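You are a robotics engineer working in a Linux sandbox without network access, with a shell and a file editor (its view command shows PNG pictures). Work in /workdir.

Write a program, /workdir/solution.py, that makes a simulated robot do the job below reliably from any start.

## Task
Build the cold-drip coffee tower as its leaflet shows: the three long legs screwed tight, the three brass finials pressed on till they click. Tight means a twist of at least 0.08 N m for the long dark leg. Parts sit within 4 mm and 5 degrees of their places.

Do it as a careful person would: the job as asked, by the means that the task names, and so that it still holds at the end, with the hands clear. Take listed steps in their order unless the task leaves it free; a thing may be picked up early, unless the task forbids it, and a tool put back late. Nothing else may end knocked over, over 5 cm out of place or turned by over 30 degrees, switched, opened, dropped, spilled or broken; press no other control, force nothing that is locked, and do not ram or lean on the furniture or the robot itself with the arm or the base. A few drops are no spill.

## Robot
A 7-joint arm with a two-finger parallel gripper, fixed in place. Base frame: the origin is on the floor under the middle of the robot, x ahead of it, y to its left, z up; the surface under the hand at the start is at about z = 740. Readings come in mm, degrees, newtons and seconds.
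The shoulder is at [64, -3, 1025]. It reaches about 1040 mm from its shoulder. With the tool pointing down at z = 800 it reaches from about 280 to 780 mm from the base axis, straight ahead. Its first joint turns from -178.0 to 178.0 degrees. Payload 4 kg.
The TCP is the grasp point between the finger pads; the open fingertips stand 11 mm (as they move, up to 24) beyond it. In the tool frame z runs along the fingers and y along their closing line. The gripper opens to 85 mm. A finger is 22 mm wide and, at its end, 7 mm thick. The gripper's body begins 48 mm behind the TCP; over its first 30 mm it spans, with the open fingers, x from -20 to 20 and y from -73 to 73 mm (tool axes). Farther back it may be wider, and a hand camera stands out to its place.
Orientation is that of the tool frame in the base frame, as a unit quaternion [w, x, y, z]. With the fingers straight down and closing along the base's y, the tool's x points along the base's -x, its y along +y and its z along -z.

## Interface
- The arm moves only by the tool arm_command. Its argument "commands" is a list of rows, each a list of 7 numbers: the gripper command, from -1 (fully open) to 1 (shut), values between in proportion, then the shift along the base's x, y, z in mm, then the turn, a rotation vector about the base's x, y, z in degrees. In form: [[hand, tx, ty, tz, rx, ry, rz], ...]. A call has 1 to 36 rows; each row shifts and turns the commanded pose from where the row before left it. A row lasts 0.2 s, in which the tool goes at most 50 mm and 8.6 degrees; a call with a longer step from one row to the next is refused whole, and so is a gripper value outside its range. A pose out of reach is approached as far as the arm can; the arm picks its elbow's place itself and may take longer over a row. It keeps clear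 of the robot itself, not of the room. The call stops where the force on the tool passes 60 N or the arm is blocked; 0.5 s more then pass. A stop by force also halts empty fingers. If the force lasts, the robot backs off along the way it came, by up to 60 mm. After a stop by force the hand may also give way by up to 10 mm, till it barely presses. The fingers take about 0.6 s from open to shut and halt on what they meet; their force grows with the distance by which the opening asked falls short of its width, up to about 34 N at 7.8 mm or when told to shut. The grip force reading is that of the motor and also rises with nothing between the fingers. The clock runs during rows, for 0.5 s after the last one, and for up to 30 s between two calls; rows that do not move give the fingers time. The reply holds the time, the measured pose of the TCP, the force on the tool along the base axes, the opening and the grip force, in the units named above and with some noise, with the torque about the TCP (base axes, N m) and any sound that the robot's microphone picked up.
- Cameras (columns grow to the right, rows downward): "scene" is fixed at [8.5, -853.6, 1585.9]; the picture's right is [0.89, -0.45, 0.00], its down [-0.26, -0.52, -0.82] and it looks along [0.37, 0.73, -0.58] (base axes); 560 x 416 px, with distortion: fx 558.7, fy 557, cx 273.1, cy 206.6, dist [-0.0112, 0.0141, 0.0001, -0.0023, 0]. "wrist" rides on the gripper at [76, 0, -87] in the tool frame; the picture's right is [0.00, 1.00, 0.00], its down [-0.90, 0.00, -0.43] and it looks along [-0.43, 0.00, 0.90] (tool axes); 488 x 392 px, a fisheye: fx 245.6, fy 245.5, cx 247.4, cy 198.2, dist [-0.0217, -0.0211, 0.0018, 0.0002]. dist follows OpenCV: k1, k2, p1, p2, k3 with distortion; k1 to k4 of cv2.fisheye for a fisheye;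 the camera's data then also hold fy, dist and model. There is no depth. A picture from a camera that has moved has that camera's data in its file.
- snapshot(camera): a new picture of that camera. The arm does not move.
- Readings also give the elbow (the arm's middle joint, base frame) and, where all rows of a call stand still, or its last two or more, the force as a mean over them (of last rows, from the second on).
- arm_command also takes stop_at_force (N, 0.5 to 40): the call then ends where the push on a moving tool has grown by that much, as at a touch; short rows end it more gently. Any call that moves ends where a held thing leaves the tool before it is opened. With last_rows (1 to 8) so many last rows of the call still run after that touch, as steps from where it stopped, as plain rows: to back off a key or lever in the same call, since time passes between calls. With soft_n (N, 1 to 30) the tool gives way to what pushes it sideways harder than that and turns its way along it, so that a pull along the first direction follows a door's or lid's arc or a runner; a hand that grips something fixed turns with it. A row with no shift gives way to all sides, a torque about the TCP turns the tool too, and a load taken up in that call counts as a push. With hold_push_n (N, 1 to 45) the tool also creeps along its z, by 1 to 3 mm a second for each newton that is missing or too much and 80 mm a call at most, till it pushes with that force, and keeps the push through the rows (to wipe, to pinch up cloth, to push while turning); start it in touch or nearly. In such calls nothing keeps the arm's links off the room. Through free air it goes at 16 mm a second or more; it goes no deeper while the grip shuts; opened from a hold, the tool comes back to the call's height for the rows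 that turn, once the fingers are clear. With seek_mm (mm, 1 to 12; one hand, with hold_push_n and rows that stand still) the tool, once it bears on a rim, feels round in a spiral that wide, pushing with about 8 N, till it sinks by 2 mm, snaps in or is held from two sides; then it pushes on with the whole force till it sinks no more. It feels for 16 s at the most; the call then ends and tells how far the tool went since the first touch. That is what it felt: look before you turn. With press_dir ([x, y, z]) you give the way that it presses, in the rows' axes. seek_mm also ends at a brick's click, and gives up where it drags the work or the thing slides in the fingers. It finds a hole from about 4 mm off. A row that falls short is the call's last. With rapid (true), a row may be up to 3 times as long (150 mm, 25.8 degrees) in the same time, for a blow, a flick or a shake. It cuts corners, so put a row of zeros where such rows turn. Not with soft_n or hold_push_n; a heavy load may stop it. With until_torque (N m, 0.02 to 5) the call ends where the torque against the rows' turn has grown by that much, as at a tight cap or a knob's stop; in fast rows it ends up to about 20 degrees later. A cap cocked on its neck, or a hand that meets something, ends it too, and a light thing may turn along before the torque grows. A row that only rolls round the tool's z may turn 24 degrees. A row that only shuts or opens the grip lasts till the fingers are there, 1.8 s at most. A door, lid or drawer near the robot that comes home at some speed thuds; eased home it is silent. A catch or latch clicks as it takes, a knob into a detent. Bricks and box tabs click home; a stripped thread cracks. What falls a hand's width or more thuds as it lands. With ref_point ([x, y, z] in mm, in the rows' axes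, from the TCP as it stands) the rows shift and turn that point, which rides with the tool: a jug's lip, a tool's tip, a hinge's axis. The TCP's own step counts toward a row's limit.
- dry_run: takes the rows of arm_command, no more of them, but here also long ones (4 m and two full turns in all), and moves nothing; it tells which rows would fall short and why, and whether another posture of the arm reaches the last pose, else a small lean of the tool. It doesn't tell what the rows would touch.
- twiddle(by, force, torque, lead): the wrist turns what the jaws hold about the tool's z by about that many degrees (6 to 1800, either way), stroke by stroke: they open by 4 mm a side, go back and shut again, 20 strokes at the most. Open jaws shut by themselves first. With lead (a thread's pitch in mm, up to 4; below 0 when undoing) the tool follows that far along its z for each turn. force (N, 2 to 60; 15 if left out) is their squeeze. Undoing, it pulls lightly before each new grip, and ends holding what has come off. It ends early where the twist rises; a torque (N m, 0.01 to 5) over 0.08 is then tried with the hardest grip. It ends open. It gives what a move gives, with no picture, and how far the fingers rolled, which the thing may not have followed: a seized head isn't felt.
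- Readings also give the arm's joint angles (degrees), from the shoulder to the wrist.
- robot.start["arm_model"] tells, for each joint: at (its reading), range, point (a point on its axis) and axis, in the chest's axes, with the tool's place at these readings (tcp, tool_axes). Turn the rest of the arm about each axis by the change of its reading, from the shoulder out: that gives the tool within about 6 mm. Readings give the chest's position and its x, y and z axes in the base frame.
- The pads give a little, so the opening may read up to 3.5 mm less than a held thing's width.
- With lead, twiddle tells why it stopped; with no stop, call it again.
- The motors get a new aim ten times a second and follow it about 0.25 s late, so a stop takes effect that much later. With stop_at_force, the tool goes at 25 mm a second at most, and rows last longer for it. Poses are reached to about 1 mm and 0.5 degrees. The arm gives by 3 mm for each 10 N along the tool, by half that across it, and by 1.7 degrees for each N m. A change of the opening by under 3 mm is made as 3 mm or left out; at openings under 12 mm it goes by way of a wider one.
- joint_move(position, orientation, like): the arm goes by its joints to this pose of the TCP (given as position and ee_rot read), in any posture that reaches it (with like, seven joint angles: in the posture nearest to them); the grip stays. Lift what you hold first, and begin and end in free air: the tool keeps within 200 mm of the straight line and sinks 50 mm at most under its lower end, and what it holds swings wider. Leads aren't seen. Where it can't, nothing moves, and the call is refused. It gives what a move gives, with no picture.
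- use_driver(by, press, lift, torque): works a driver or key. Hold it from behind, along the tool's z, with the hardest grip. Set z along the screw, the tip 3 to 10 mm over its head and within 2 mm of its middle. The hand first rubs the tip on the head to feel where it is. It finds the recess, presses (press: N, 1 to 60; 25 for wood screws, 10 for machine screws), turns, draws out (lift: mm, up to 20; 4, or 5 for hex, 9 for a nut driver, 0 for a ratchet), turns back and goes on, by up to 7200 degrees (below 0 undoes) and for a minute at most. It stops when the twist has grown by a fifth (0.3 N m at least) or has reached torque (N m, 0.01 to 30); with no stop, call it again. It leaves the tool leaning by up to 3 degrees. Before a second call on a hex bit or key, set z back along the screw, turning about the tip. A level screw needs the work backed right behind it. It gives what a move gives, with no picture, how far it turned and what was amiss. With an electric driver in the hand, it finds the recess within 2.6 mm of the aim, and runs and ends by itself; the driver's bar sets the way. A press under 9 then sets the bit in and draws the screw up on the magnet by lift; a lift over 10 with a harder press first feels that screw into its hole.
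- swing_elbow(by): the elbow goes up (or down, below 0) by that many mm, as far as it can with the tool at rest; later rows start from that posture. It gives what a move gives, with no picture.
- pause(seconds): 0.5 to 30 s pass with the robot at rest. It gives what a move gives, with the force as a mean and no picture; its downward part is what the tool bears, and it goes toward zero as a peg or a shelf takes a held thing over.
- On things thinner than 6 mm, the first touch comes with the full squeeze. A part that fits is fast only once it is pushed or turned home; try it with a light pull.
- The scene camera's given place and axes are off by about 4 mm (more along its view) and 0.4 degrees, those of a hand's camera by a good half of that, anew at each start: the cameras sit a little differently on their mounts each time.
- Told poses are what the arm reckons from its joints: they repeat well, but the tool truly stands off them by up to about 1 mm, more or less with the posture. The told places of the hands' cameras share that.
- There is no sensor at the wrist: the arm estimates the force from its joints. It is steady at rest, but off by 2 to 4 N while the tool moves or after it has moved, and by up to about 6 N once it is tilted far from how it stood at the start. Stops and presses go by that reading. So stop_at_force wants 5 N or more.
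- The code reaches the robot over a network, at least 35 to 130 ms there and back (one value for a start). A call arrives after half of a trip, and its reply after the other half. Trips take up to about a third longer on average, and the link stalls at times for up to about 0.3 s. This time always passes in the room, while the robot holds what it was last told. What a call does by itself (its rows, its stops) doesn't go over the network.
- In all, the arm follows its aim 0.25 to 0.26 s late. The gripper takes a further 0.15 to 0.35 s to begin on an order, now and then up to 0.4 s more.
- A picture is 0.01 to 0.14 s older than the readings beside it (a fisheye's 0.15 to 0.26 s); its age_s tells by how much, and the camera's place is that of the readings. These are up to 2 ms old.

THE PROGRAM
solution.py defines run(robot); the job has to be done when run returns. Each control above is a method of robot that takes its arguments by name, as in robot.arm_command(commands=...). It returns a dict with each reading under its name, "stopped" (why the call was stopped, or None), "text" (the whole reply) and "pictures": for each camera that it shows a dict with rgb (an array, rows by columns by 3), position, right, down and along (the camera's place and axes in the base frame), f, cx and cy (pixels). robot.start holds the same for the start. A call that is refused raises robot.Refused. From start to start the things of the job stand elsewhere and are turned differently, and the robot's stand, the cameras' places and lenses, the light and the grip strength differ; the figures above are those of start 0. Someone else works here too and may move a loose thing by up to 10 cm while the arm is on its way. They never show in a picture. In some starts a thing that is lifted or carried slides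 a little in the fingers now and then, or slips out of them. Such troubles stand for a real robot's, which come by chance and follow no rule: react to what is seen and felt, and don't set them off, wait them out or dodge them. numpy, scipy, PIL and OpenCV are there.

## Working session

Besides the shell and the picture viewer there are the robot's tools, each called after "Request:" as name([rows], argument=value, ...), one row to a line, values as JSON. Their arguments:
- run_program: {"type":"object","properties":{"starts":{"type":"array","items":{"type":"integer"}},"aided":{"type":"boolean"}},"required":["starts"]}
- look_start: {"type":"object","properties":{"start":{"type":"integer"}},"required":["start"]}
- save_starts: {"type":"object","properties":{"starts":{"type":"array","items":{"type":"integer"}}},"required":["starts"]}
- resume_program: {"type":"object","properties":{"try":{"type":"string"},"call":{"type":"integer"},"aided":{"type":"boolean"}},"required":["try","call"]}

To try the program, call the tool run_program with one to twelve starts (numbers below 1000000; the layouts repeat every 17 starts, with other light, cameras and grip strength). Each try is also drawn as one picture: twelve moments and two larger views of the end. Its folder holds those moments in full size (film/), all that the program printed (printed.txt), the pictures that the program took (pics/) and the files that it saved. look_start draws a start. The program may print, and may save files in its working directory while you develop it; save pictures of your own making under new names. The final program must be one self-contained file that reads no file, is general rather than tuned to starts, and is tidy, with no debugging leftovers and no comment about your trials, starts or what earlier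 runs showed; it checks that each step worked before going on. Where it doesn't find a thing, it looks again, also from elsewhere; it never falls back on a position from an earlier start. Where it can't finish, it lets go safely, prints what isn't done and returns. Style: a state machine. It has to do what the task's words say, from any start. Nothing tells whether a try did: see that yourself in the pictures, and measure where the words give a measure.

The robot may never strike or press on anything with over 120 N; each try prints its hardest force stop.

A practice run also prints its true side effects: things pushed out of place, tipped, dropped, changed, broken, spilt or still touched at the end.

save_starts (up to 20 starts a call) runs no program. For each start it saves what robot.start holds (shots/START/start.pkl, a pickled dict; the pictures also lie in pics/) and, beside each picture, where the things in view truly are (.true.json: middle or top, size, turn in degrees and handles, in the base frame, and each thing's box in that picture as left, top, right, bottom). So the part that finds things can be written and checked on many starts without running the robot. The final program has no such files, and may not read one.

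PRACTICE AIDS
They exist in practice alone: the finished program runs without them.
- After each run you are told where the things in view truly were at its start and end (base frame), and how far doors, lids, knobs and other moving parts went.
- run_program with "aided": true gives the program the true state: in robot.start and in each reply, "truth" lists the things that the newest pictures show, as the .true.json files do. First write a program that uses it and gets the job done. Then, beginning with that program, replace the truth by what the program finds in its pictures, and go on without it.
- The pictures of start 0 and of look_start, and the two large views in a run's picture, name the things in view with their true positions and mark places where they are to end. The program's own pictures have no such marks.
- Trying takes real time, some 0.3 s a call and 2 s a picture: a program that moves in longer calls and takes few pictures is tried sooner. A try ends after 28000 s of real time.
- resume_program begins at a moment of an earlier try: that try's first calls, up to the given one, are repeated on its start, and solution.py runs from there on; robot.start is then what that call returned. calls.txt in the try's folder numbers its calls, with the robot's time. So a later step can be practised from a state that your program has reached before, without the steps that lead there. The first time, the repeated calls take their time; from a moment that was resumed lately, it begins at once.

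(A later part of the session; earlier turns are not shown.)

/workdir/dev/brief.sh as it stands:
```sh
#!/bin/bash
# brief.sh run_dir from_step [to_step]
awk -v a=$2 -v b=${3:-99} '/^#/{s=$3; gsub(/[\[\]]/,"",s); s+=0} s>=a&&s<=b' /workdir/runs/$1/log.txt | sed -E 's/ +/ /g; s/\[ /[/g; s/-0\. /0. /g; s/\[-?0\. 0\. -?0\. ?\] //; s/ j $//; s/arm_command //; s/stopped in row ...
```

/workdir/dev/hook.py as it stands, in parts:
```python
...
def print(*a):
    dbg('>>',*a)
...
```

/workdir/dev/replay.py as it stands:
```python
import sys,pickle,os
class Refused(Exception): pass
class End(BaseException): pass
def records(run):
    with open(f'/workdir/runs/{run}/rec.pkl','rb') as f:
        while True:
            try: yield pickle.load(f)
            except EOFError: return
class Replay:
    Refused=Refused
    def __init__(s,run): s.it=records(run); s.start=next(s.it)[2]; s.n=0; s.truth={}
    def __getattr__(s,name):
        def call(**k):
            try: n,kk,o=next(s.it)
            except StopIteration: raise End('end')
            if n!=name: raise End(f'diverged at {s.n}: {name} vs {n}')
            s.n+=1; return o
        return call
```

Request:
run_program(starts=[12,13,14,15,16,3], aided=true)

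```text
start 12: the program ran to its end; ended at 2059 s after 1007 calls; force stops 0; side effects: none; picture: runs/020_start12/film.png
truly, at the start (base frame, mm): walnut plate middle [487.0, 544.0, 762.0], turned -99.0 degrees; walnut plate middle [654.0, 517.0, 762.0], turned -99.0 degrees; short black post middle [658.0, 46.0, 806.0], turned -91.0 degrees; short black post middle [657.0, -9.0, 806.0], turned -91.0 degrees; short black post middle [656.0, -64.0, 806.0], turned -91.0 degrees; red banded beaker middle [716.0, 353.0, 777.0], turned 172.0 degrees; red funnel lid middle [687.0, -216.0, 747.0], turned -84.0 degrees; green flanged cylinder middle [487.0, 132.0, 769.0], turned 10.0 degrees; stalked filter disc middle [580.0, -138.0, 775.0], turned -33.0 degrees; blue banded tank middle [488.0, 302.0, 780.0], turned 53.0 degrees; blue tank lid middle [551.0, -59.0, 747.0], turned -12.0 degrees; valve pin middle [455.0, 16.0, 804.0], turned -71.0 degrees; long dark leg middle [728.0, 45.0, 824.0], turned -91.0 degrees; brass finial middle [415.0, -116.0, 750.0], turned 34.0 degrees; long dark leg middle [727.0, -10.0, 824.0], turned -91.0 degrees; brass finial middle [783.0, 237.0, 750.0], turned -39.0 degrees
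truly, at the end (base frame, mm): walnut plate middle [637.0, 195.0, 975.0], turned -90.0 degrees; walnut plate middle [637.0, 195.0, 882.0], turned -90.0 degrees; short black post middle [590.0, 135.0, 938.0], turned -15.0 degrees; short black post middle [590.0, 255.0, 938.0], turned -61.0 degrees; red banded beaker middle [626.0, 195.0, 800.0], turned -53.0 degrees; red funnel lid middle [626.0, 194.0, 839.0], turned -129.0 degrees; green flanged cylinder middle [626.0, 195.0, 895.0], turned -35.0 degrees; stalked filter disc middle [627.0, 196.0, 905.0], turned -2.0 degrees; blue banded tank middle [625.0, 196.0, 1003.0], turned 38.0 degrees; blue tank lid middle [625.0, 196.0, 1045.0], turned 48.0 degrees; valve pin middle [625.0, 196.0, 1017.0], turned -26.0 degrees; brass finial middle [590.0, 255.0, 990.0], turned 78.0 degrees; long dark leg middle [590.0, 135.0, 834.0], turned -16.0 degrees; brass finial middle [683.0, 195.0, 990.0], turned -85.0 degrees; long dark leg middle [590.0, 255.0, 834.0], turned -62.0 degrees; brass finial middle [590.0, 135.0, 990.0], turned -73.0 degrees

start 13: the program ran to its end; ended at 2093 s after 990 calls; force stops 0; side effects: none; picture: runs/020_start13/film.png
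truly, at the start (base frame, mm): walnut plate middle [423.0, 458.0, 762.0], turned -88.0 degrees; walnut plate middle [593.0, 463.0, 762.0], turned -88.0 degrees; short black post middle [538.0, 2.0, 806.0], turned -85.0 degrees; short black post middle [543.0, -53.0, 806.0], turned -85.0 degrees; short black post middle [549.0, -107.0, 806.0], turned -85.0 degrees; red banded beaker middle [570.0, 314.0, 777.0], turned -40.0 degrees; red funnel lid middle [756.0, -85.0, 747.0], turned -83.0 degrees; green flanged cylinder middle [412.0, 290.0, 769.0], turned 90.0 degrees; stalked filter disc middle [488.0, -188.0, 775.0], turned -71.0 degrees; blue banded tank middle [394.0, 180.0, 780.0], turned -88.0 degrees; blue tank lid middle [417.0, -107.0, 747.0], turned -7.0 degrees; valve pin middle [382.0, 3.0, 804.0], turned -104.0 degrees; long dark leg middle [608.0, 9.0, 824.0], turned -85.0 degrees; brass finial middle [717.0, 59.0, 750.0], turned -152.0 degrees; long dark leg middle [613.0, -46.0, 824.0], turned -85.0 degrees; brass finial middle [451.0, 26.0, 750.0], turned 23.0 degrees
truly, at the end (base frame, mm): walnut plate middle [537.0, 145.0, 975.0], turned -90.0 degrees; walnut plate middle [537.0, 145.0, 882.0], turned -90.0 degrees; short black post middle [583.0, 145.0, 938.0], turned -10.0 degrees; short black post middle [490.0, 85.0, 938.0], turned -10.0 degrees; short black post middle [490.0, 205.0, 938.0], turned -39.0 degrees; red banded beaker middle [524.0, 145.0, 800.0], turned -70.0 degrees; red funnel lid middle [524.0, 145.0, 839.0], turned 172.0 degrees; green flanged cylinder middle [525.0, 145.0, 895.0], turned 60.0 degrees; stalked filter disc middle [526.0, 145.0, 905.0], turned -25.0 degrees; blue banded tank middle [525.0, 145.0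, 1003.0], turned 152.0 degrees; blue tank lid middle [526.0, 144.0, 1045.0], turned 23.0 degrees; valve pin middle [526.0, 145.0, 1017.0], turned -157.0 degrees; long dark leg middle [583.0, 145.0, 834.0], turned -130.0 degrees; brass finial middle [583.0, 145.0, 990.0], turned -137.0 degrees; long dark leg middle [490.0, 85.0, 834.0], turned -9.0 degrees; brass finial middle [490.0, 85.0, 990.0], turned 159.0 degrees

start 14: the program ran to its end; ended at 2042 s after 1012 calls; force stops 0; side effects: none; picture: runs/020_start14/film.png
truly, at the start (base frame, mm): walnut plate middle [455.0, 389.0, 762.0], turned -91.0 degrees; walnut plate middle [625.0, 386.0, 762.0], turned -91.0 degrees; short black post middle [596.0, -46.0, 806.0], turned -83.0 degrees; short black post middle [603.0, -101.0, 806.0], turned -83.0 degrees; short black post middle [610.0, -155.0, 806.0], turned -83.0 degrees; red banded beaker middle [650.0, 246.0, 777.0], turned 172.0 degrees; red funnel lid middle [465.0, -307.0, 747.0], turned 110.0 degrees; green flanged cylinder middle [409.0, 116.0, 769.0], turned 30.0 degrees; stalked filter disc middle [847.0, -121.0, 775.0], turned -1.0 degrees; blue banded tank middle [474.0, 261.0, 780.0], turned -170.0 degrees; blue tank lid middle [429.0, -184.0, 747.0], turned 175.0 degrees; valve pin middle [439.0, -99.0, 804.0], turned -76.0 degrees; long dark leg middle [665.0, -37.0, 824.0], turned -83.0 degrees; brass finial middle [457.0, 15.0, 750.0], turned 114.0 degrees; long dark leg middle [672.0, -92.0, 824.0], turned -83.0 degrees; brass finial middle [517.0, -113.0, 750.0], turned 40.0 degrees
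truly, at the end (base frame, mm): walnut plate middle [588.0, 95.0, 975.0], turned -90.0 degrees; walnut plate middle [587.0, 95.0, 882.0], turned -90.0 degrees; short black post middle [633.0, 96.0, 938.0], turned -8.0 degrees; short black post middle [541.0, 35.0, 938.0], turned -23.0 degrees; short black post middle [540.0, 155.0, 938.0], turned -53.0 degrees; red banded beaker middle [574.0, 95.0, 800.0], turned 112.0 degrees; green flanged cylinder middle [576.0, 95.0, 895.0], turned 30.0 degrees; blue banded tank middle [576.0, 95.0, 1003.0], turned 175.0 degrees; blue tank lid middle [576.0, 95.0, 1045.0], turned -125.0 degrees; valve pin middle [576.0, 94.0, 1017.0], turned -46.0 degrees; long dark leg middle [633.0, 96.0, 834.0], turned -7.0 degrees; brass finial middle [633.0, 96.0, 990.0], turned -162.0 degrees; long dark leg middle [541.0, 35.0, 834.0], turned -23.0 degrees; brass finial middle [541.0, 35.0, 990.0], turned 10.0 degrees; long dark leg middle [540.0, 155.0, 834.0], turned -52.0 degrees; brass finial middle [540.0, 155.0, 990.0], turned 151.0 degrees

start 15: the program ran to its end; ended at 2179 s after 1026 calls; force stops 0; side effects: none; picture: runs/020_start15/film.png
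truly, at the start (base frame, mm): walnut plate middle [465.0, 505.0, 762.0], turned -89.0 degrees; walnut plate middle [635.0, 508.0, 762.0], turned -89.0 degrees; short black post middle [595.0, 4.0, 806.0], turned -79.0 degrees; short black post middle [606.0, -50.0, 806.0], turned -79.0 degrees; short black post middle [617.0, -104.0, 806.0], turned -79.0 degrees; red banded beaker middle [480.0, 374.0, 777.0], turned 79.0 degrees; red funnel lid middle [508.0, -158.0, 747.0], turned -132.0 degrees; green flanged cylinder middle [399.0, 120.0, 769.0], turned -50.0 degrees; stalked filter disc middle [724.0, 163.0, 775.0], turned -105.0 degrees; blue banded tank middle [378.0, 334.0, 780.0], turned -29.0 degrees; blue tank lid middle [403.0, -77.0, 747.0], turned -40.0 degrees; valve pin middle [510.0, -64.0, 804.0], turned -104.0 degrees; long dark leg middle [664.0, 18.0, 824.0], turned -79.0 degrees; brass finial middle [437.0, -167.0, 750.0], turned 72.0 degrees; long dark leg middle [675.0, -36.0, 824.0], turned -79.0 degrees; brass finial middle [726.0, 82.0, 750.0], turned -121.0 degrees
truly, at the end (base frame, mm): walnut plate middle [587.0, 196.0, 975.0], turned -90.0 degrees; walnut plate middle [587.0, 195.0, 882.0], turned -90.0 degrees; short black post middle [541.0, 135.0, 938.0], turned -18.0 degrees; short black post middle [541.0, 255.0, 938.0], turned -34.0 degrees; red banded beaker middle [576.0, 196.0, 800.0], turned 74.0 degrees; green flanged cylinder middle [576.0, 195.0, 895.0], turned -50.0 degrees; blue banded tank middle [576.0, 196.0, 1003.0], turned -60.0 degrees; blue tank lid middle [577.0, 196.0, 1045.0], turned -10.0 degrees; valve pin middle [577.0, 195.0, 1017.0], turned -44.0 degrees; brass finial middle [541.0, 255.0,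 990.0], turned 132.0 degrees; long dark leg middle [540.0, 135.0, 834.0], turned -19.0 degrees; brass finial middle [634.0, 195.0, 990.0], turned -76.0 degrees; long dark leg middle [541.0, 255.0, 834.0], turned -34.0 degrees; brass finial middle [541.0, 135.0, 990.0], turned 53.0 degrees; wooden needle stand middle [510.0, -64.0, 775.0], turned -104.0 degrees; drip tower base middle [588.0, 195.0, 757.0], turned -90.0 degrees

start 16: the program ran to its end; ended at 2071 s after 981 calls; force stops 0; side effects: none; picture: runs/020_start16/film.png
truly, at the start (base frame, mm): walnut plate middle [460.0, 587.0, 762.0], turned -101.0 degrees; walnut plate middle [626.0, 553.0, 762.0], turned -101.0 degrees; short black post middle [591.0, 81.0, 806.0], turned -93.0 degrees; short black post middle [589.0, 26.0, 806.0], turned -93.0 degrees; short black post middle [586.0, -29.0, 806.0], turned -93.0 degrees; red banded beaker middle [656.0, 407.0, 777.0], turned -154.0 degrees; red funnel lid middle [426.0, 93.0, 747.0], turned -167.0 degrees; green flanged cylinder middle [421.0, 413.0, 769.0], turned 152.0 degrees; stalked filter disc middle [704.0, 188.0, 775.0], turned 0.0 degrees; blue banded tank middle [379.0, 265.0, 780.0], turned 108.0 degrees; blue tank lid middle [498.0, -117.0, 747.0], turned -133.0 degrees; valve pin middle [443.0, -19.0, 804.0], turned -116.0 degrees; long dark leg middle [661.0, 78.0, 824.0], turned -93.0 degrees; brass finial middle [658.0, 267.0, 750.0], turned 48.0 degrees; long dark leg middle [658.0, 23.0, 824.0], turned -93.0 degrees; brass finial middle [753.0, -96.0, 750.0], turned -24.0 degrees
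truly, at the end (base frame, mm): walnut plate middle [538.0, 246.0, 975.0], turned -90.0 degrees; walnut plate middle [538.0, 245.0, 882.0], turned -90.0 degrees; short black post middle [584.0, 245.0, 938.0], turned -139.0 degrees; short black post middle [491.0, 185.0, 938.0], turned -123.0 degrees; short black post middle [491.0, 305.0, 938.0], turned -63.0 degrees; red banded beaker middle [527.0, 245.0, 800.0], turned -49.0 degrees; red funnel lid middle [527.0, 245.0, 839.0], turned -166.0 degrees; green flanged cylinder middle [528.0, 245.0, 895.0], turned 137.0 degrees; stalked filter disc middle [528.0, 245.0, 905.0], turned 15.0 degrees; blue banded tank middle [527.0, 246.0, 1003.0], turned 64.0 degrees; blue tank lid middle [527.0, 246.0, 1045.0], turned -83.0 degrees; valve pin middle [528.0, 245.0, 1017.0], turned -85.0 degrees; long dark leg middle [584.0, 245.0, 834.0], turned -122.0 degrees; brass finial middle [584.0, 245.0, 990.0], turned 153.0 degrees; long dark leg middle [491.0, 185.0, 834.0], turned -123.0 degrees; brass finial middle [491.0, 305.0, 990.0], turned 22.0 degrees

start 3: the program ran to its end; ended at 2087 s after 1023 calls; force stops 0; side effects: none; picture: runs/020_start3/film.png
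truly, at the start (base frame, mm): walnut plate middle [462.0, 553.0, 762.0], turned -91.0 degrees; walnut plate middle [632.0, 550.0, 762.0], turned -91.0 degrees; short black post middle [592.0, 135.0, 806.0], turned -84.0 degrees; short black post middle [597.0, 81.0, 806.0], turned -84.0 degrees; short black post middle [603.0, 26.0, 806.0], turned -84.0 degrees; red banded beaker middle [463.0, 424.0, 777.0], turned 179.0 degrees; red funnel lid middle [398.0, -58.0, 747.0], turned -87.0 degrees; green flanged cylinder middle [422.0, 185.0, 769.0], turned -99.0 degrees; stalked filter disc middle [507.0, 64.0, 775.0], turned -122.0 degrees; blue banded tank middle [410.0, 284.0, 780.0], turned 158.0 degrees; blue tank lid middle [682.0, -64.0, 747.0], turned 143.0 degrees; valve pin middle [412.0, 70.0, 804.0], turned -97.0 degrees; long dark leg middle [662.0, 142.0, 824.0], turned -84.0 degrees; brass finial middle [814.0, 160.0, 750.0], turned 113.0 degrees; long dark leg middle [667.0, 88.0, 824.0], turned -84.0 degrees; brass finial middle [748.0, 343.0, 750.0], turned -172.0 degrees
truly, at the end (base frame, mm): walnut plate middle [586.0, 296.0, 975.0], turned -90.0 degrees; walnut plate middle [587.0, 295.0, 882.0], turned -90.0 degrees; short black post middle [633.0, 296.0, 938.0], turned -9.0 degrees; short black post middle [540.0, 235.0, 938.0], turned -129.0 degrees; short black post middle [540.0, 355.0, 938.0], turned -53.0 degrees; red banded beaker middle [575.0, 295.0, 800.0], turned 135.0 degrees; green flanged cylinder middle [575.0, 295.0, 895.0], turned -128.0 degrees; stalked filter disc middle [576.0, 296.0, 905.0], turned -107.0 degrees; blue banded tank middle [575.0, 296.0, 1003.0], turned 144.0 degrees; blue tank lid middle [574.0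, 297.0, 1045.0], turned 174.0 degrees; valve pin middle [574.0, 297.0, 1017.0], turned -6.0 degrees; long dark leg middle [633.0, 295.0, 834.0], turned -114.0 degrees; brass finial middle [540.0, 235.0, 990.0], turned 129.0 degrees; long dark leg middle [540.0, 235.0, 834.0], turned -114.0 degrees; brass finial middle [633.0, 296.0, 990.0], turned 174.0 degrees; long dark leg middle [540.0, 355.0, 834.0], turned -54.0 degrees
```

```bash
cd /workdir/runs; for r in 020*; do echo == $r $(grep -E '^#.* (probe|peck|put_down|push|make_room) ' $r/log.txt | awk '{print $3 $4}' | tr '\n' ' '); grep -E '^(>>|Trace)' $r/log.txt | sed -E 's/ +/ /g' | cut -c1-130; done; W=230 ../dev/brief.sh 020_start12 0 0 | grep -A12 ' screw ' | head -14; python - <<'E'
import sys; sys.path.insert(0,'/workdir/dev')
from replay import records
import glob,os,numpy as np
# torque read in the final nip of each leg
for r in sorted(glob.glob('/workdir/runs/02[0]*')+glob.glob('/workdir/runs/019*')):
    out=[]; prev=None
    for name,k,o in records(os.path.basename(r)):
        if name=='twiddle': last=o
        c=k.get('commands')
        if c and len(c)==8 and c[0][6]==-4: out.append((last['stopped'][:60] if not out else '',np.round(prev['ft_torque'][2],2),np.round(o['ft_torque'][2],2)))
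        if 'ft_torque' in o: prev=o
    print(r[-12:],[(a,float(b),float(c)) for a,b,c in out])
E
```

```text
== 020_start12
>> the tower is built
== 020_start13
>> the tower is built
== 020_start14
>> the tower is built
== 020_start15 [7]probe [7]peck [8]probe [8]peck
>> trouble with part 4: the red banded beaker is not where it was
>> the tower is built
== 020_start16
>> the tower is built
== 020_start3 [0]put_down
>> the tower is built
#85 t=186 [0] screw long leg [682.8 195.5 870.8]
 #95 twiddle {'by': 520, 'force': 20, 'torque': 0.14, 'lead': 1.0} [682.7, 195.5, 869.6] F [-0.6, -1.4, 0.4] o 26.5 ['mean force: [-0.68, -1.43, 0.35]', 'fingers rolled: 520.0', 'strokes: 4'] [26. 57. 23. 49. -20. 77. -90.]
 #105 twiddle {'by': 520, 'force': 20, 'torque': 0.14, 'lead': 1.0} [682.7, 194.9, 867.5] F [-0.2, -0.2, -0.4] o 26.5 ['mean force: [-0.1, -0.04, -0.12]', 'fingers rolled: 520.0', 'strokes: 4'] [25. 56. 20. 51. -17. 75. -92.]
 #115 twiddle {'by': 520, 'force': 20, 'torque': 0.14, 'lead': 1.0} [682.9, 195.2, 866.2] F [-0.6, -0.1, 0.1] o 26.5 ['mean force: [-0.45, -0.28, -0.04]', 'fingers rolled: 372.0', 'strokes: 4', 'stopped: the twist at the wrist ros
#118 t=326 [0] check long leg [682.9 195.4 866.2]
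 match base 1 v 2 [0.8 -0.5 0. ] [0. 0. 0.1] 328/469 -> [625. 195.2 740. ]
 match base 1 v 2 [0.8 -0.5 0. ] 334/469 -> [625. 195.3 740. ]
 match long leg 1 v 2 [-0.1 0.2 -0.1] [-0.1 0.1 0. ] 110/113 -> [682.8 195.6 762.9]
 match long leg 1 v 2 [-0.1 0.2 -0.1] [-0.1 0.1 0. ] 110/113 -> [682.8 195.6 762.9]
 true-est [0.1 -0.7 0.5] z [763.0, 904.0] tilt 0
#126 t=343 [0] accept long leg [675.3 183.5 986.1]
/019_start10 [('the twist at the wrist rose to the torque asked for', 0.05, 0.31), ('', -0.03, 0.18), ('', 0.01, 0.18)]
/019_start11 [('the twist at the wrist rose to the torque asked for', 0.05, 0.23), ('', 0.01, 0.06), ('', 0.07, 0.21)]
s/019_start2 [('the twist at the wrist rose to the torque asked for', -0.05, 0.26), ('', 0.07, 0.3), ('', -0.03, 0.29)]
s/019_start3 [('the twist at the wrist rose to the torque asked for', -0.08, 0.34), ('', 0.07, 0.24), ('', -0.11, 0.3)]
s/019_start6 [('the twist at the wrist rose to the torque asked for', -0.06, 0.15), ('', -0.17, 0.18), ('', -0.21, -0.14)]
s/019_start7 [('the twist at the wrist rose to the torque asked for', -0.07, 0.29), ('', 0.15, 0.17), ('', 0.02, 0.22)]
/020_start12 [('the twist at the wrist rose to the torque asked for', 0.01, 0.17), ('', 0.18, 0.21), ('', 0.2, 0.32)]
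/020_start13 [('the twist at the wrist rose to the torque asked for', 0.02, 0.44), ('', -0.03, 0.18), ('', 0.01, 0.3)]
/020_start14 [('the twist at the wrist rose to the torque asked for', -0.1, 0.08), ('', -0.12, -0.08), ('', -0.07, 0.19)]
/020_start15 [('the twist at the wrist rose to the torque asked for', 0.04, 0.25), ('', 0.05, 0.36), ('', 0.09, 0.29)]
/020_start16 [('the twist at the wrist rose to the torque asked for', 0.0, 0.09), ('', -0.1, 0.38), ('', 0.05, 0.28)]
s/020_start3 [('the twist at the wrist rose to the torque asked for', 0.04, 0.35), ('', -0.07, 0.15), ('', -0.08, 0.27)]
```

```bash
cd /workdir; ls; wc -l src/*.py; cat dev/build.sh; cat src/a_head.py src/b_shapes.py
```

```text
dev
pics
runs
shots
solution.py
src
start0
tmp
   94 src/a_head.py
  342 src/b_shapes.py
  281 src/c_sight.py
  222 src/d_arm.py
  249 src/e_scene.py
  212 src/f_plan.py
  506 src/g_job.py
 1906 total
#!/bin/bash
cd /workdir; cat src/[a-z]_*.py > dev/sol.py
if [ "$1" == final ]; then cp dev/sol.py solution.py; else cat dev/sol.py dev/${1:-hook}.py > solution.py 2>/dev/null; fi
"""Builds the cold-drip coffee tower. Lengths are in mm, angles in degrees, forces in newtons."""
from contextlib import suppress
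from copy import copy
from dataclasses import dataclass, field, replace
from itertools import product

import cv2
import numpy as np
from scipy.ndimage import gaussian_filter1d
from scipy.spatial import Delaunay
from scipy.spatial.transform import Rotation

UP = np.array([0.0, 0.0, 1.0])
TABLE = 740.0


class Trouble(Exception):
    """Something did not go as intended; the message says what was seen or felt."""


# ---------------------------------------------------------------- geometry

def unit(v):
    v = np.asarray(v, float)
    return v / (np.linalg.norm(v, axis=-1, keepdims=True) + 1e-12)


def wrap(angle):
    return (angle + 180.0) % 360.0 - 180.0


def heading(angle):
    a = np.radians(angle)
    return np.stack([np.cos(a), np.sin(a), 0 * a], -1)


def bearing(v):
    v = np.asarray(v, float)
    return np.degrees(np.arctan2(v[..., 1], v[..., 0]))


def turn(vector):
    """The rotation matrix of a rotation vector."""
    return Rotation.from_rotvec(vector, degrees=True).as_matrix()


def turn_vector(matrix):
    return Rotation.from_matrix(matrix).as_rotvec(degrees=True)


def pointing_down(yaw, lean=0.0):
    """Tool axes with the camera's side toward `yaw` and the fingers swung that way by `lean`."""
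    return turn(UP * yaw) @ turn([0, -lean, 0]) @ np.diag([1.0, -1.0, -1.0])


@dataclass
class Pose:
    p: np.ndarray
    R: np.ndarray = field(default_factory=lambda: np.eye(3))

    def __post_init__(self):
        self.p = np.array(self.p, float)

    def __call__(self, points):
        return np.asarray(points, float) @ self.R.T + self.p

    def __matmul__(self, other):
        return Pose(self(other.p), self.R @ other.R)

    def inverse(self):
        return Pose(-self.p @ self.R, self.R.T)

    def moved(self, shift):
        return Pose(self.p + shift, self.R)

    def at_height(self, z):
        return Pose([self.p[0], self.p[1], z], self.R)

    @property
    def yaw(self):
        return float(bearing(self.R[:, 0]))

    @property
    def tilt(self):
        return float(np.degrees(np.arccos(np.clip(self.R[2, 2], -1, 1))))


def standing(x, y, z, yaw=0.0):
    return Pose([x, y, z], turn(UP * yaw))


def tipped(tilt):
    return Pose((0, 0, 0), turn([0, tilt, 0]))


# ---------------------------------------------------------------- shapes of the things

@dataclass
class Solid:
    """An upright block with rounded corners; with no half-sides it is a cylinder. One can see through its `hole`."""
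    low: float
    high: float
    radius: float = 0.0
    half: tuple = (0.0, 0.0)
    centre: tuple = (0.0, 0.0)
    hole: float = 0.0

    def beside(self, points):
        """How far points lie outside of the block's footprint."""
        q = np.abs(points[..., :2] - self.centre) - self.half
        return np.linalg.norm(np.maximum(q, 0), axis=-1) + np.minimum(q.max(-1), 0) - self.radius

    def hides(self, points, depth=0.0):
        """Which points lie inside the block by more than that depth."""
        return ((points[..., 2] > self.low + depth) & (points[..., 2] < self.high - depth) & (self.beside(points) < -depth)
                & (np.hypot(points[..., 0], points[..., 1]) >= self.hole + depth * (self.hole > 0)))

    def corners(self):
        return np.array([(*(np.multiply((i, j), self.half) + self.centre), z)
                         for i, j, z in product((1, -1), (1, -1), (self.low, self.high))])

    def skin(self, step=10.0):
        """Points on the block's walls and on its two ends."""
        if self.radius:
            outline = self.radius * heading(np.linspace(0, 360, max(8, int(6.3 * self.radius / step)), False))[:, :2]
        else:
            corners = np.array([(1, 1), (-1, 1), (-1, -1), (1, -1), (1, 1)]) * self.half
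            outline = np.vstack([np.linspace(a, b, int(np.linalg.norm(b - a) / step) + 1, False)
                                 for a, b in zip(corners, corners[1:])])
        levels = np.linspace(self.low, self.high, int((self.high - self.low) / step) + 2)
        rings = [(1.0, z) for z in levels] + [(k, z) for k in (0.66, 0.33) for z in (self.low, self.high)]
        return np.vstack([np.c_[outline * k + self.centre, np.full(len(outline), z)] for k, z in rings])


def block(x0, x1, y0, y1, low, high, hole=0.0):
    return Solid(low, high, half=((x1 - x0) / 2, (y1 - y0) / 2), centre=((x0 + x1) / 2, (y0 + y1) / 2), hole=hole)


def tube(low, high, radius, wall=2.5):
    return Solid(low, high, radius, hole=radius - wall)


def skin_of(solids, step=9.0):
    return np.vstack([solid.skin(step) for solid in solids])


# The outlines below give, for an eye at some place, points on an edge with the edge's direction and outward side.

@dataclass
class Hull:
    """The silhouette of the convex hull of some points, as far as it lies under the height `below`."""
    colour: str
    points: np.ndarray
    count: int
    below: float = np.inf

    def edge(self, eye):
        rays = self.points - eye
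        sight = unit(rays.mean(0))
        across = unit(np.cross(sight, (0.6, 0.8, 0.01)))
        flat = rays @ np.array([across, np.cross(sight, across)]).T / np.maximum(rays @ sight, 5)[:, None]
        order = cv2.convexHull((1000 * flat).astype(np.float32), returnPoints=False)[:, 0]
        order = np.r_[order, order[0]]
        run = np.r_[0, np.cumsum(np.linalg.norm(np.diff(flat[order], axis=0), axis=1))]
        side, share = np.divmod(np.interp((np.arange(self.count) + 0.5) / self.count * run[-1], run, range(len(run))), 1)
        first, last = self.points[order[side.astype(int)]], self.points[order[side.astype(int) + 1]]
        points, along = first + share[:, None] * (last - first), unit(last - first)
        out = unit(np.cross(along, points - eye))
        out *= np.sign(((points - self.points.mean(0)) * out).sum(1))[:, None]
        keep = points[:, 2] < self.below
        return points[keep], along[keep], out[keep]


def lathe(*profile, centre=(0.0, 0.0), step=7.5):
    """Points on circles, each given as (radius, height)."""
    return np.vstack([radius * heading(np.arange(0, 360, step)) + (*centre, z) for radius, z in profile])


@dataclass
class Bore:
    """The outline of a round hole; a blind one shows only from below."""
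    colour: str
    radius: float
    low: float
    high: float
    centre: tuple = (0.0, 0.0)
    blind: bool = False

    def edge(self, eye):
        out = heading(np.linspace(0, 360, int(np.clip(2 * self.radius, 12, 56)), False))
        points = self.radius * out + (*self.centre, 0.0)
        points[:, 2] = np.where(((eye - points) * out).sum(1) < 0, self.low, self.high)
        if self.blind and unit(eye)[2] > -0.25:
            points = out = np.zeros((0, 3))
        return points, np.cross(UP, out), -out


@dataclass
class Band:
    """A thin coloured line round a glass."""
    colour: str
    radius: float
    height: float

    def edge(self, eye):
        out = heading(np.linspace(0, 360, 60, False))
        return self.radius * out + self.height * UP, np.cross(UP, out), out


def ring(inner, outer, centres=((0.0, 0.0),)):
    def region(xy):
        distances = [np.linalg.norm(xy - centre, axis=-1) for centre in centres]
        return np.any([(d >= inner) & (d <= outer) for d in distances], axis=0)
    return region


def rim_of(solid, inner, outer):
    def region(xy):
        distance = solid.beside(xy)
        return (distance >= inner) & (distance <= outer)
    return region


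@dataclass(eq=False)
class Kind:
    """How a kind of thing is built, from the middle of its underside, and how it is told from others.

    Each clue is (colour, height, region, share): so large a share of the region has that colour.
    """
    name: str
    solids: list
    outlines: list
    clues: list
    rests_at: float = TABLE
    turns: int = 0

    @property
    def height(self):
        return max(solid.high for solid in self.solids)

    @property
    def reach(self):
        return max(solid.radius + max(np.abs(solid.centre) + solid.half) for solid in self.solids)

    def resting(self, tilt, yaw=0.0, level=0.0):
        """Its pose when it lies at that tilt on a level plane, with its middle over the origin."""
        x, z = tipped(tilt)((0, 0, self.height / 2))[0], tipped(tilt)(skin_of(self.solids))[:, 2].min()
        return standing(0, 0, level, yaw) @ tipped(tilt).moved((-x, 0, -z))


STUDS = ((58.0, 0.0), (-35.0, -60.0), (-35.0, 60.0))
BASE_SLAB = block(-62.4, 85.5, -85.0, 85.0, 8.0, 21.2)
PLATE_SLAB = block(-49.8, 73.0, -74.9, 74.9, 0.0, 8.2, hole=24.0)
RACK_SLAB = block(-58.0, 58.0, -82.0, 82.0, 0.0, 14.0)
STAND_SLAB = block(-30.0, 30.0, -30.0, 30.0, 0.0, 12.0)

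BASE = Kind(
    "base", [BASE_SLAB, tube(23, 31, 34)] + [Solid(23, 34, 2.5, centre=stud) for stud in STUDS],
    [Hull("grey", BASE_SLAB.corners(), 100), Hull("brass", lathe((33.8, 23), (33.8, 30.6)), 56), Bore("brass", 31, 23, 30.6)]
    + [Hull("brass", lathe((2.5, 23), (2.5, 34.2), centre=stud), 16) for stud in STUDS],
    [("brass", 27, ring(30, 34), 0.7), ("grey", 23, ring(40, 54), 0.8), ("grey", 23, rim_of(BASE_SLAB, -14, -4), 0.95),
     ("table", 16, rim_of(BASE_SLAB, 6, 16), 0.9)], turns=360)
RACK = Kind(
    "rack", [RACK_SLAB], [Hull("wood", RACK_SLAB.corners(), 80)],
    [("wood", 14, rim_of(RACK_SLAB, -14, -3), 0.9), ("wood", 14, rim_of(RACK_SLAB, -60, -14), 0.6),
     ("table", 10, rim_of(RACK_SLAB, 6, 16), 0.85)], turns=180)
STAND = Kind(
    "stand", [STAND_SLAB, Solid(12, 72, 8)], [Hull("wood", STAND_SLAB.corners(), 60)],
    [("wood", 12, rim_of(STAND_SLAB, -14, -3), 0.9), ("table", 8, rim_of(STAND_SLAB, 6, 14), 0.85),
     ("wood", 55, ring(0, 5), 0.7)], turns=90)
LEAFLET = Kind(
    "leaflet", [block(32 * k - 4, 32 * k + 32, -215, 215, 0, 66 * (k + 1)) for k in range(4)], [],
    [("not table", 0, rim_of(block(6, 30, -200, 200, 0, 0), -99, 0), 0.98),
     ("white", 0, rim_of(block(2, 14, -200, 200, 0, 0), -99, 0), 0.7),
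     ("table", 0, rim_of(block(-30, -6, -200, 200, 0, 0), -99, 0), 0.9),
     ("table", 0, ring(0, 10, ((6, -228), (6, 228))), 0.8)], turns=360)
PLATE = Kind(
    "walnut plate", [PLATE_SLAB],
    [Hull("walnut", PLATE_SLAB.corners(), 100), Bore("walnut", 24.1, 0, 8.2)]
    + [Bore("walnut", 4.5, 8, 8, stud) for stud in STUDS],
    [("walnut", 8, rim_of(PLATE_SLAB, -14, -3), 0.98), ("not walnut", 5, ring(0, 19), 0.95),
     ("walnut", 8, ring(29, 44), 0.95), ("not walnut", 5, rim_of(PLATE_SLAB, 5, 15), 0.95)], 758.0, 360)
LEG = Kind(
    "long leg", [Solid(0, 115, 9), Solid(115, 141, 4)],
    [Hull("dark", lathe((8.85, 0), (8.85, 115)), 56, 114.9), Hull("brass", lathe((3.85, 119), (3.85, 137.7), (2.2, 141)), 20)],
    [("walnut", 108, ring(0, 5), 0.7), ("dark", 70, ring(0, 5), 0.8), ("dark", 30, ring(0, 5), 0.8),
     ("brass", 132, ring(0, 2.5), 0.5), ("not walnut", 90, ring(16, 22), 0.6)], 754.0)
POST = Kind(
    "short post", [Solid(0, 85, 9), Solid(85, 104, 4)],
    [Hull("black", lathe((8.8, 0), (8.8, 85)), 50, 84.9), Hull("brass", lathe((3.85, 87), (3.85, 100), (2.2, 104)), 18)],
    [("black", 72, ring(0, 5), 0.7), ("black", 45, ring(0, 5), 0.7), ("black", 20, ring(0, 5), 0.7),
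     ("brass", 98, ring(0, 2.5), 0.4), ("not black", 60, ring(16, 22), 0.6)], 754.0)
BEAKER = Kind(
    "red banded beaker", [tube(0, 75, 29)], [Band("red line", 29.0, 62.9)],
    [("red line", 63, ring(27.5, 30.5), 0.45), ("not red line", 63, ring(0, 22), 0.9),
     ("not red", 63, ring(20, 36), 0.8), ("table", 20, ring(40, 54), 0.6)])
TANK = Kind(
    "blue banded tank", [tube(0, 12, 23.5), tube(12, 80, 30)], [Band("blue line", 30.0, 67.0)],
    [("blue line", 67, ring(28.5, 31.5), 0.45), ("not table", 10, ring(0, 20), 0.6),
     ("not blue", 12, ring(0, 26), 0.8), ("table", 20, ring(40, 54), 0.6)])
CYLINDER = Kind(
    "green flanged cylinder", [tube(0, 58, 23.3), tube(20, 24, 29, 6)], [Hull("green", lathe((29, 20.1), (29, 24.1)), 60)],
    [("green", 22, ring(24, 28.5), 0.6), ("not green", 22, ring(34, 40), 0.9), ("not green", 22, ring(0, 16), 0.8)])
RED_LID = Kind(
    "red funnel lid", [Solid(0, 6, 26), Solid(6, 15, 29)],
    [Hull("red", lathe((26.2, 0), (29.1, 11), (29.1, 15)), 60), Bore("red", 5.9, 0, 0)],
    [("red", 13, ring(12, 26), 0.95), ("not red", 11, ring(35, 42), 0.9), ("table", 11, ring(37, 44), 0.3)])
BLUE_LID = Kind(
    "blue lid", [Solid(0, 6, 26), Solid(6, 15, 30)],
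    [Hull("blue", lathe((26, 0), (30, 12), (30, 14.5)), 60), Bore("blue", 3.4, 13, 13)],
    [("blue", 15, ring(9, 27), 0.95), ("not blue", 11, ring(36, 43), 0.9), ("table", 11, ring(38, 45), 0.3)])
FILTER = Kind(
    "filter disc", [Solid(0, 6, 19), Solid(6, 56, 1.5), Solid(56, 70, 6.5)],
    [Hull("white", lathe((19.3, 5), (19.3, 5.5)), 44), Hull("not table", lathe((6.5, 56), (6.5, 66), (4, 70)), 24)],
    [("white", 5, ring(5, 16), 0.85), ("not white", 5, ring(23, 29), 0.9), ("table", 5, ring(24, 30), 0.6)])
FINIAL = Kind(
    "brass finial", [Solid(0, 20, 9.5)], [Hull("shiny brass", lathe((9.15, 0), (9.15, 12.5), (7.8, 17.5), (5.8, 20)), 36)],
    [("brass", 10, ring(0, 7), 0.85), ("not brass", 10, ring(16, 22), 0.9), ("table", 10, ring(17, 24), 0.6)])
VALVE = Kind(
    "valve pin", [Solid(0, 88, 2.5), Solid(88, 105, 9)],
    [Hull("brass", lathe((9, 88), (9, 103), (7, 105)), 36), Hull("not table", lathe((2.5, 4), (2.5, 80)), 30, 79.9)],
    [("brass", 97, ring(0, 6), 0.8), ("not brass", 97, ring(15, 21), 0.6), ("wood", 0, ring(14, 26), 0.8)], 752.0)


def spine(low, high, aside=0.0):
    """Points along a thing's axis, or that far to both sides of it."""
    return np.array([(0, y, z) for z in np.linspace(low, high, int((high - low) / 14) + 3) for y in {aside, -aside}])


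def hoop(radius, height):
    return lathe((radius, height), step=24)


# The flat things that a part can fall onto, with the height of their tops.
BOARDS = {BASE: 23.0, RACK: 14.0, STAND: 12.0, PLATE: 8.2}

# The tilts at which a part that has fallen comes to rest.
TILTS = {LEG: (90,), POST: (90,), BEAKER: (90, 180), TANK: (90, 180), CYLINDER: (99, 71, 180), FILTER: (102,),
         FINIAL: (90, 180), VALVE: (86, 180), RED_LID: (180,), BLUE_LID: (180,), PLATE: ()}
PROPPED = (15, 30, 55, 75, 90, 105, 125, 160)

# Colours that show whichever way up a part is, as (colour, points, share of the points that have it).
PAINT = {
    LEG: [("walnut", spine(6, 110), 0.7), ("dark", spine(6, 110), 0.85), ("brass", spine(121, 137), 0.5),
          ("not walnut", spine(6, 110, 18), 0.7)],
    POST: [("black", spine(5, 80), 0.75), ("brass", spine(90, 100), 0.4), ("not black", spine(5, 80, 18), 0.7)],
    BEAKER: [("red line", hoop(29, 63), 0.45), ("glass", spine(6, 50, 12), 0.7), ("not red", spine(6, 70, 12), 0.8)],
    TANK: [("blue line", hoop(30, 67), 0.45), ("glass", spine(16, 55, 12), 0.7), ("not blue", spine(6, 55, 12), 0.8)],
    CYLINDER: [("green", hoop(26.5, 22), 0.55), ("not green", hoop(38, 22), 0.8), ("glass", spine(34, 54, 10), 0.6)],
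    FILTER: [("white", hoop(11, 4), 0.8), ("not white", hoop(28, 4), 0.7), ("not table", spine(59, 67), 0.8),
             ("wire", spine(14, 52), 0.5)],
    FINIAL: [("shiny brass", spine(4, 15, 4), 0.8), ("not brass", spine(-4, 24, 18), 0.85)],
    VALVE: [("shiny brass", spine(91, 102, 4), 0.8), ("not brass", spine(84, 108, 18), 0.8), ("wire", spine(4, 78), 0.5),
            ("not brass", spine(20, 70, 10), 0.8)],
    RED_LID: [("red", hoop(19, 8), 0.95), ("not red", hoop(39, 8), 0.9)],
    BLUE_LID: [("blue", hoop(19, 8), 0.95), ("not blue", hoop(40, 8), 0.9)],
    PLATE: [("walnut", hoop(36, 8), 0.95), ("not walnut", hoop(14, 4), 0.9),
            ("walnut", block(-43, 66, -68, 68, 8, 8).skin(30)[:18], 0.95),
            ("not walnut", block(-59, 82, -84, 84, 4, 4).skin(30)[:22], 0.85)],
}

# Outlines that help to tell one end of a fallen part from the other.
ENDS = {
    BEAKER: [Hull("glass", lathe((28.7, 0), (28.7, 75)), 60)], TANK: [Hull("glass", lathe((23, 0), (30, 12), (30, 80)), 60)],
    CYLINDER: [Hull("glass", lathe((23, 0), (23, 58)), 50)],
    FILTER: [Hull("wire", lathe((1.5, 10), (1.5, 54)), 24)], FINIAL: [Bore("shiny brass", 4.2, 0, 0, blind=True)],
}


def attitudes(kind, tilt, level, step):
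    """The poses of a part that rests at that tilt, with its mark over the origin."""
    pose = kind.resting(tilt, 0.0, level)
    pose = pose.moved(Thing(kind, pose).mark * (-1, -1, 0))
    return [standing(0, 0, 0, yaw) @ pose for yaw in (np.arange(0, 360, step) if kind.turns or tilt % 180 else (0,))]


@dataclass(eq=False)
class Thing:
    kind: Kind
    pose: Pose

    @property
    def middle(self):
        return self.pose((0, 0, self.kind.height / 2))

    @property
    def mark(self):
        """Where a part's most telling colour is."""
        return self.pose(PAINT[self.kind][0][1].mean(0))

    @property
    def skin(self):
        return self.pose(skin_of(self.kind.solids))

    @property
    def upright(self):
        return self.pose.tilt < 45

    def straighten(self):
        """Drops a slight tilt, and rolls a round thing about its axis till its y is level."""
        if self.pose.tilt < 5:
            self.pose = standing(*self.middle - self.kind.height / 2 * UP, self.pose.yaw)
        elif not self.kind.turns:
            self.pose = standing(*self.pose.p, bearing(self.pose.R[:, 2])) @ tipped(self.pose.tilt)

    def obstacles(self):
        """Upright solids that take in the thing, each with its frame."""
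        if self.pose.tilt < 6:
            return [(standing(*self.pose.p, self.pose.yaw), solid) for solid in self.kind.solids]
        frame = standing(*self.pose.p, bearing(self.pose.R[:, 2]))
        skins = [(frame.inverse() @ self.pose)(solid.skin()) for solid in self.kind.solids]
        return [(frame, block(*np.c_[points.min(0), points.max(0)].ravel())) for points in skins]

    def beside(self, places):
        """How far places lie outside of the thing's footprint."""
        points = np.insert(places[..., :2], 2, TABLE, axis=-1)
        return np.min([solid.beside(frame.inverse()(points)) for frame, solid in self.obstacles()], axis=0)


def fingertips(opening):
    """How far the fingertips stand beyond the TCP."""
    return np.sqrt(57.15 ** 2 - (opening / 2 - 5.44) ** 2) - 32.9


def hand_solids(opening):
    """The gripper and its camera in the tool's frame."""
    pad, tip = opening / 2, fingertips(opening)
    solids = [Solid(-360, -255, 65), Solid(-255, -100, 47), Solid(-100, -72, 38), block(-30, 30, -42, 42, -100, -70),
              block(30, 92, -16, 16, -125, -80), block(30, 82, -48, 48, -172, -130), block(-56, -30, -25, 25, -125, -78)]
    for side in (1, -1):
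        for depth, inner, outer, low, high in ((11, pad, pad + 8, tip - 30, tip), (13, pad, pad + 19, tip - 42, tip - 30),
                                               (20, pad + 2, pad + 31, tip - 60, tip - 40),
                                               (20, 10, max(pad + 31, 52), -95, tip - 60)):
            solids.append(block(-depth, depth, *sorted((side * inner, side * outer)), low, high))
    return solids
```

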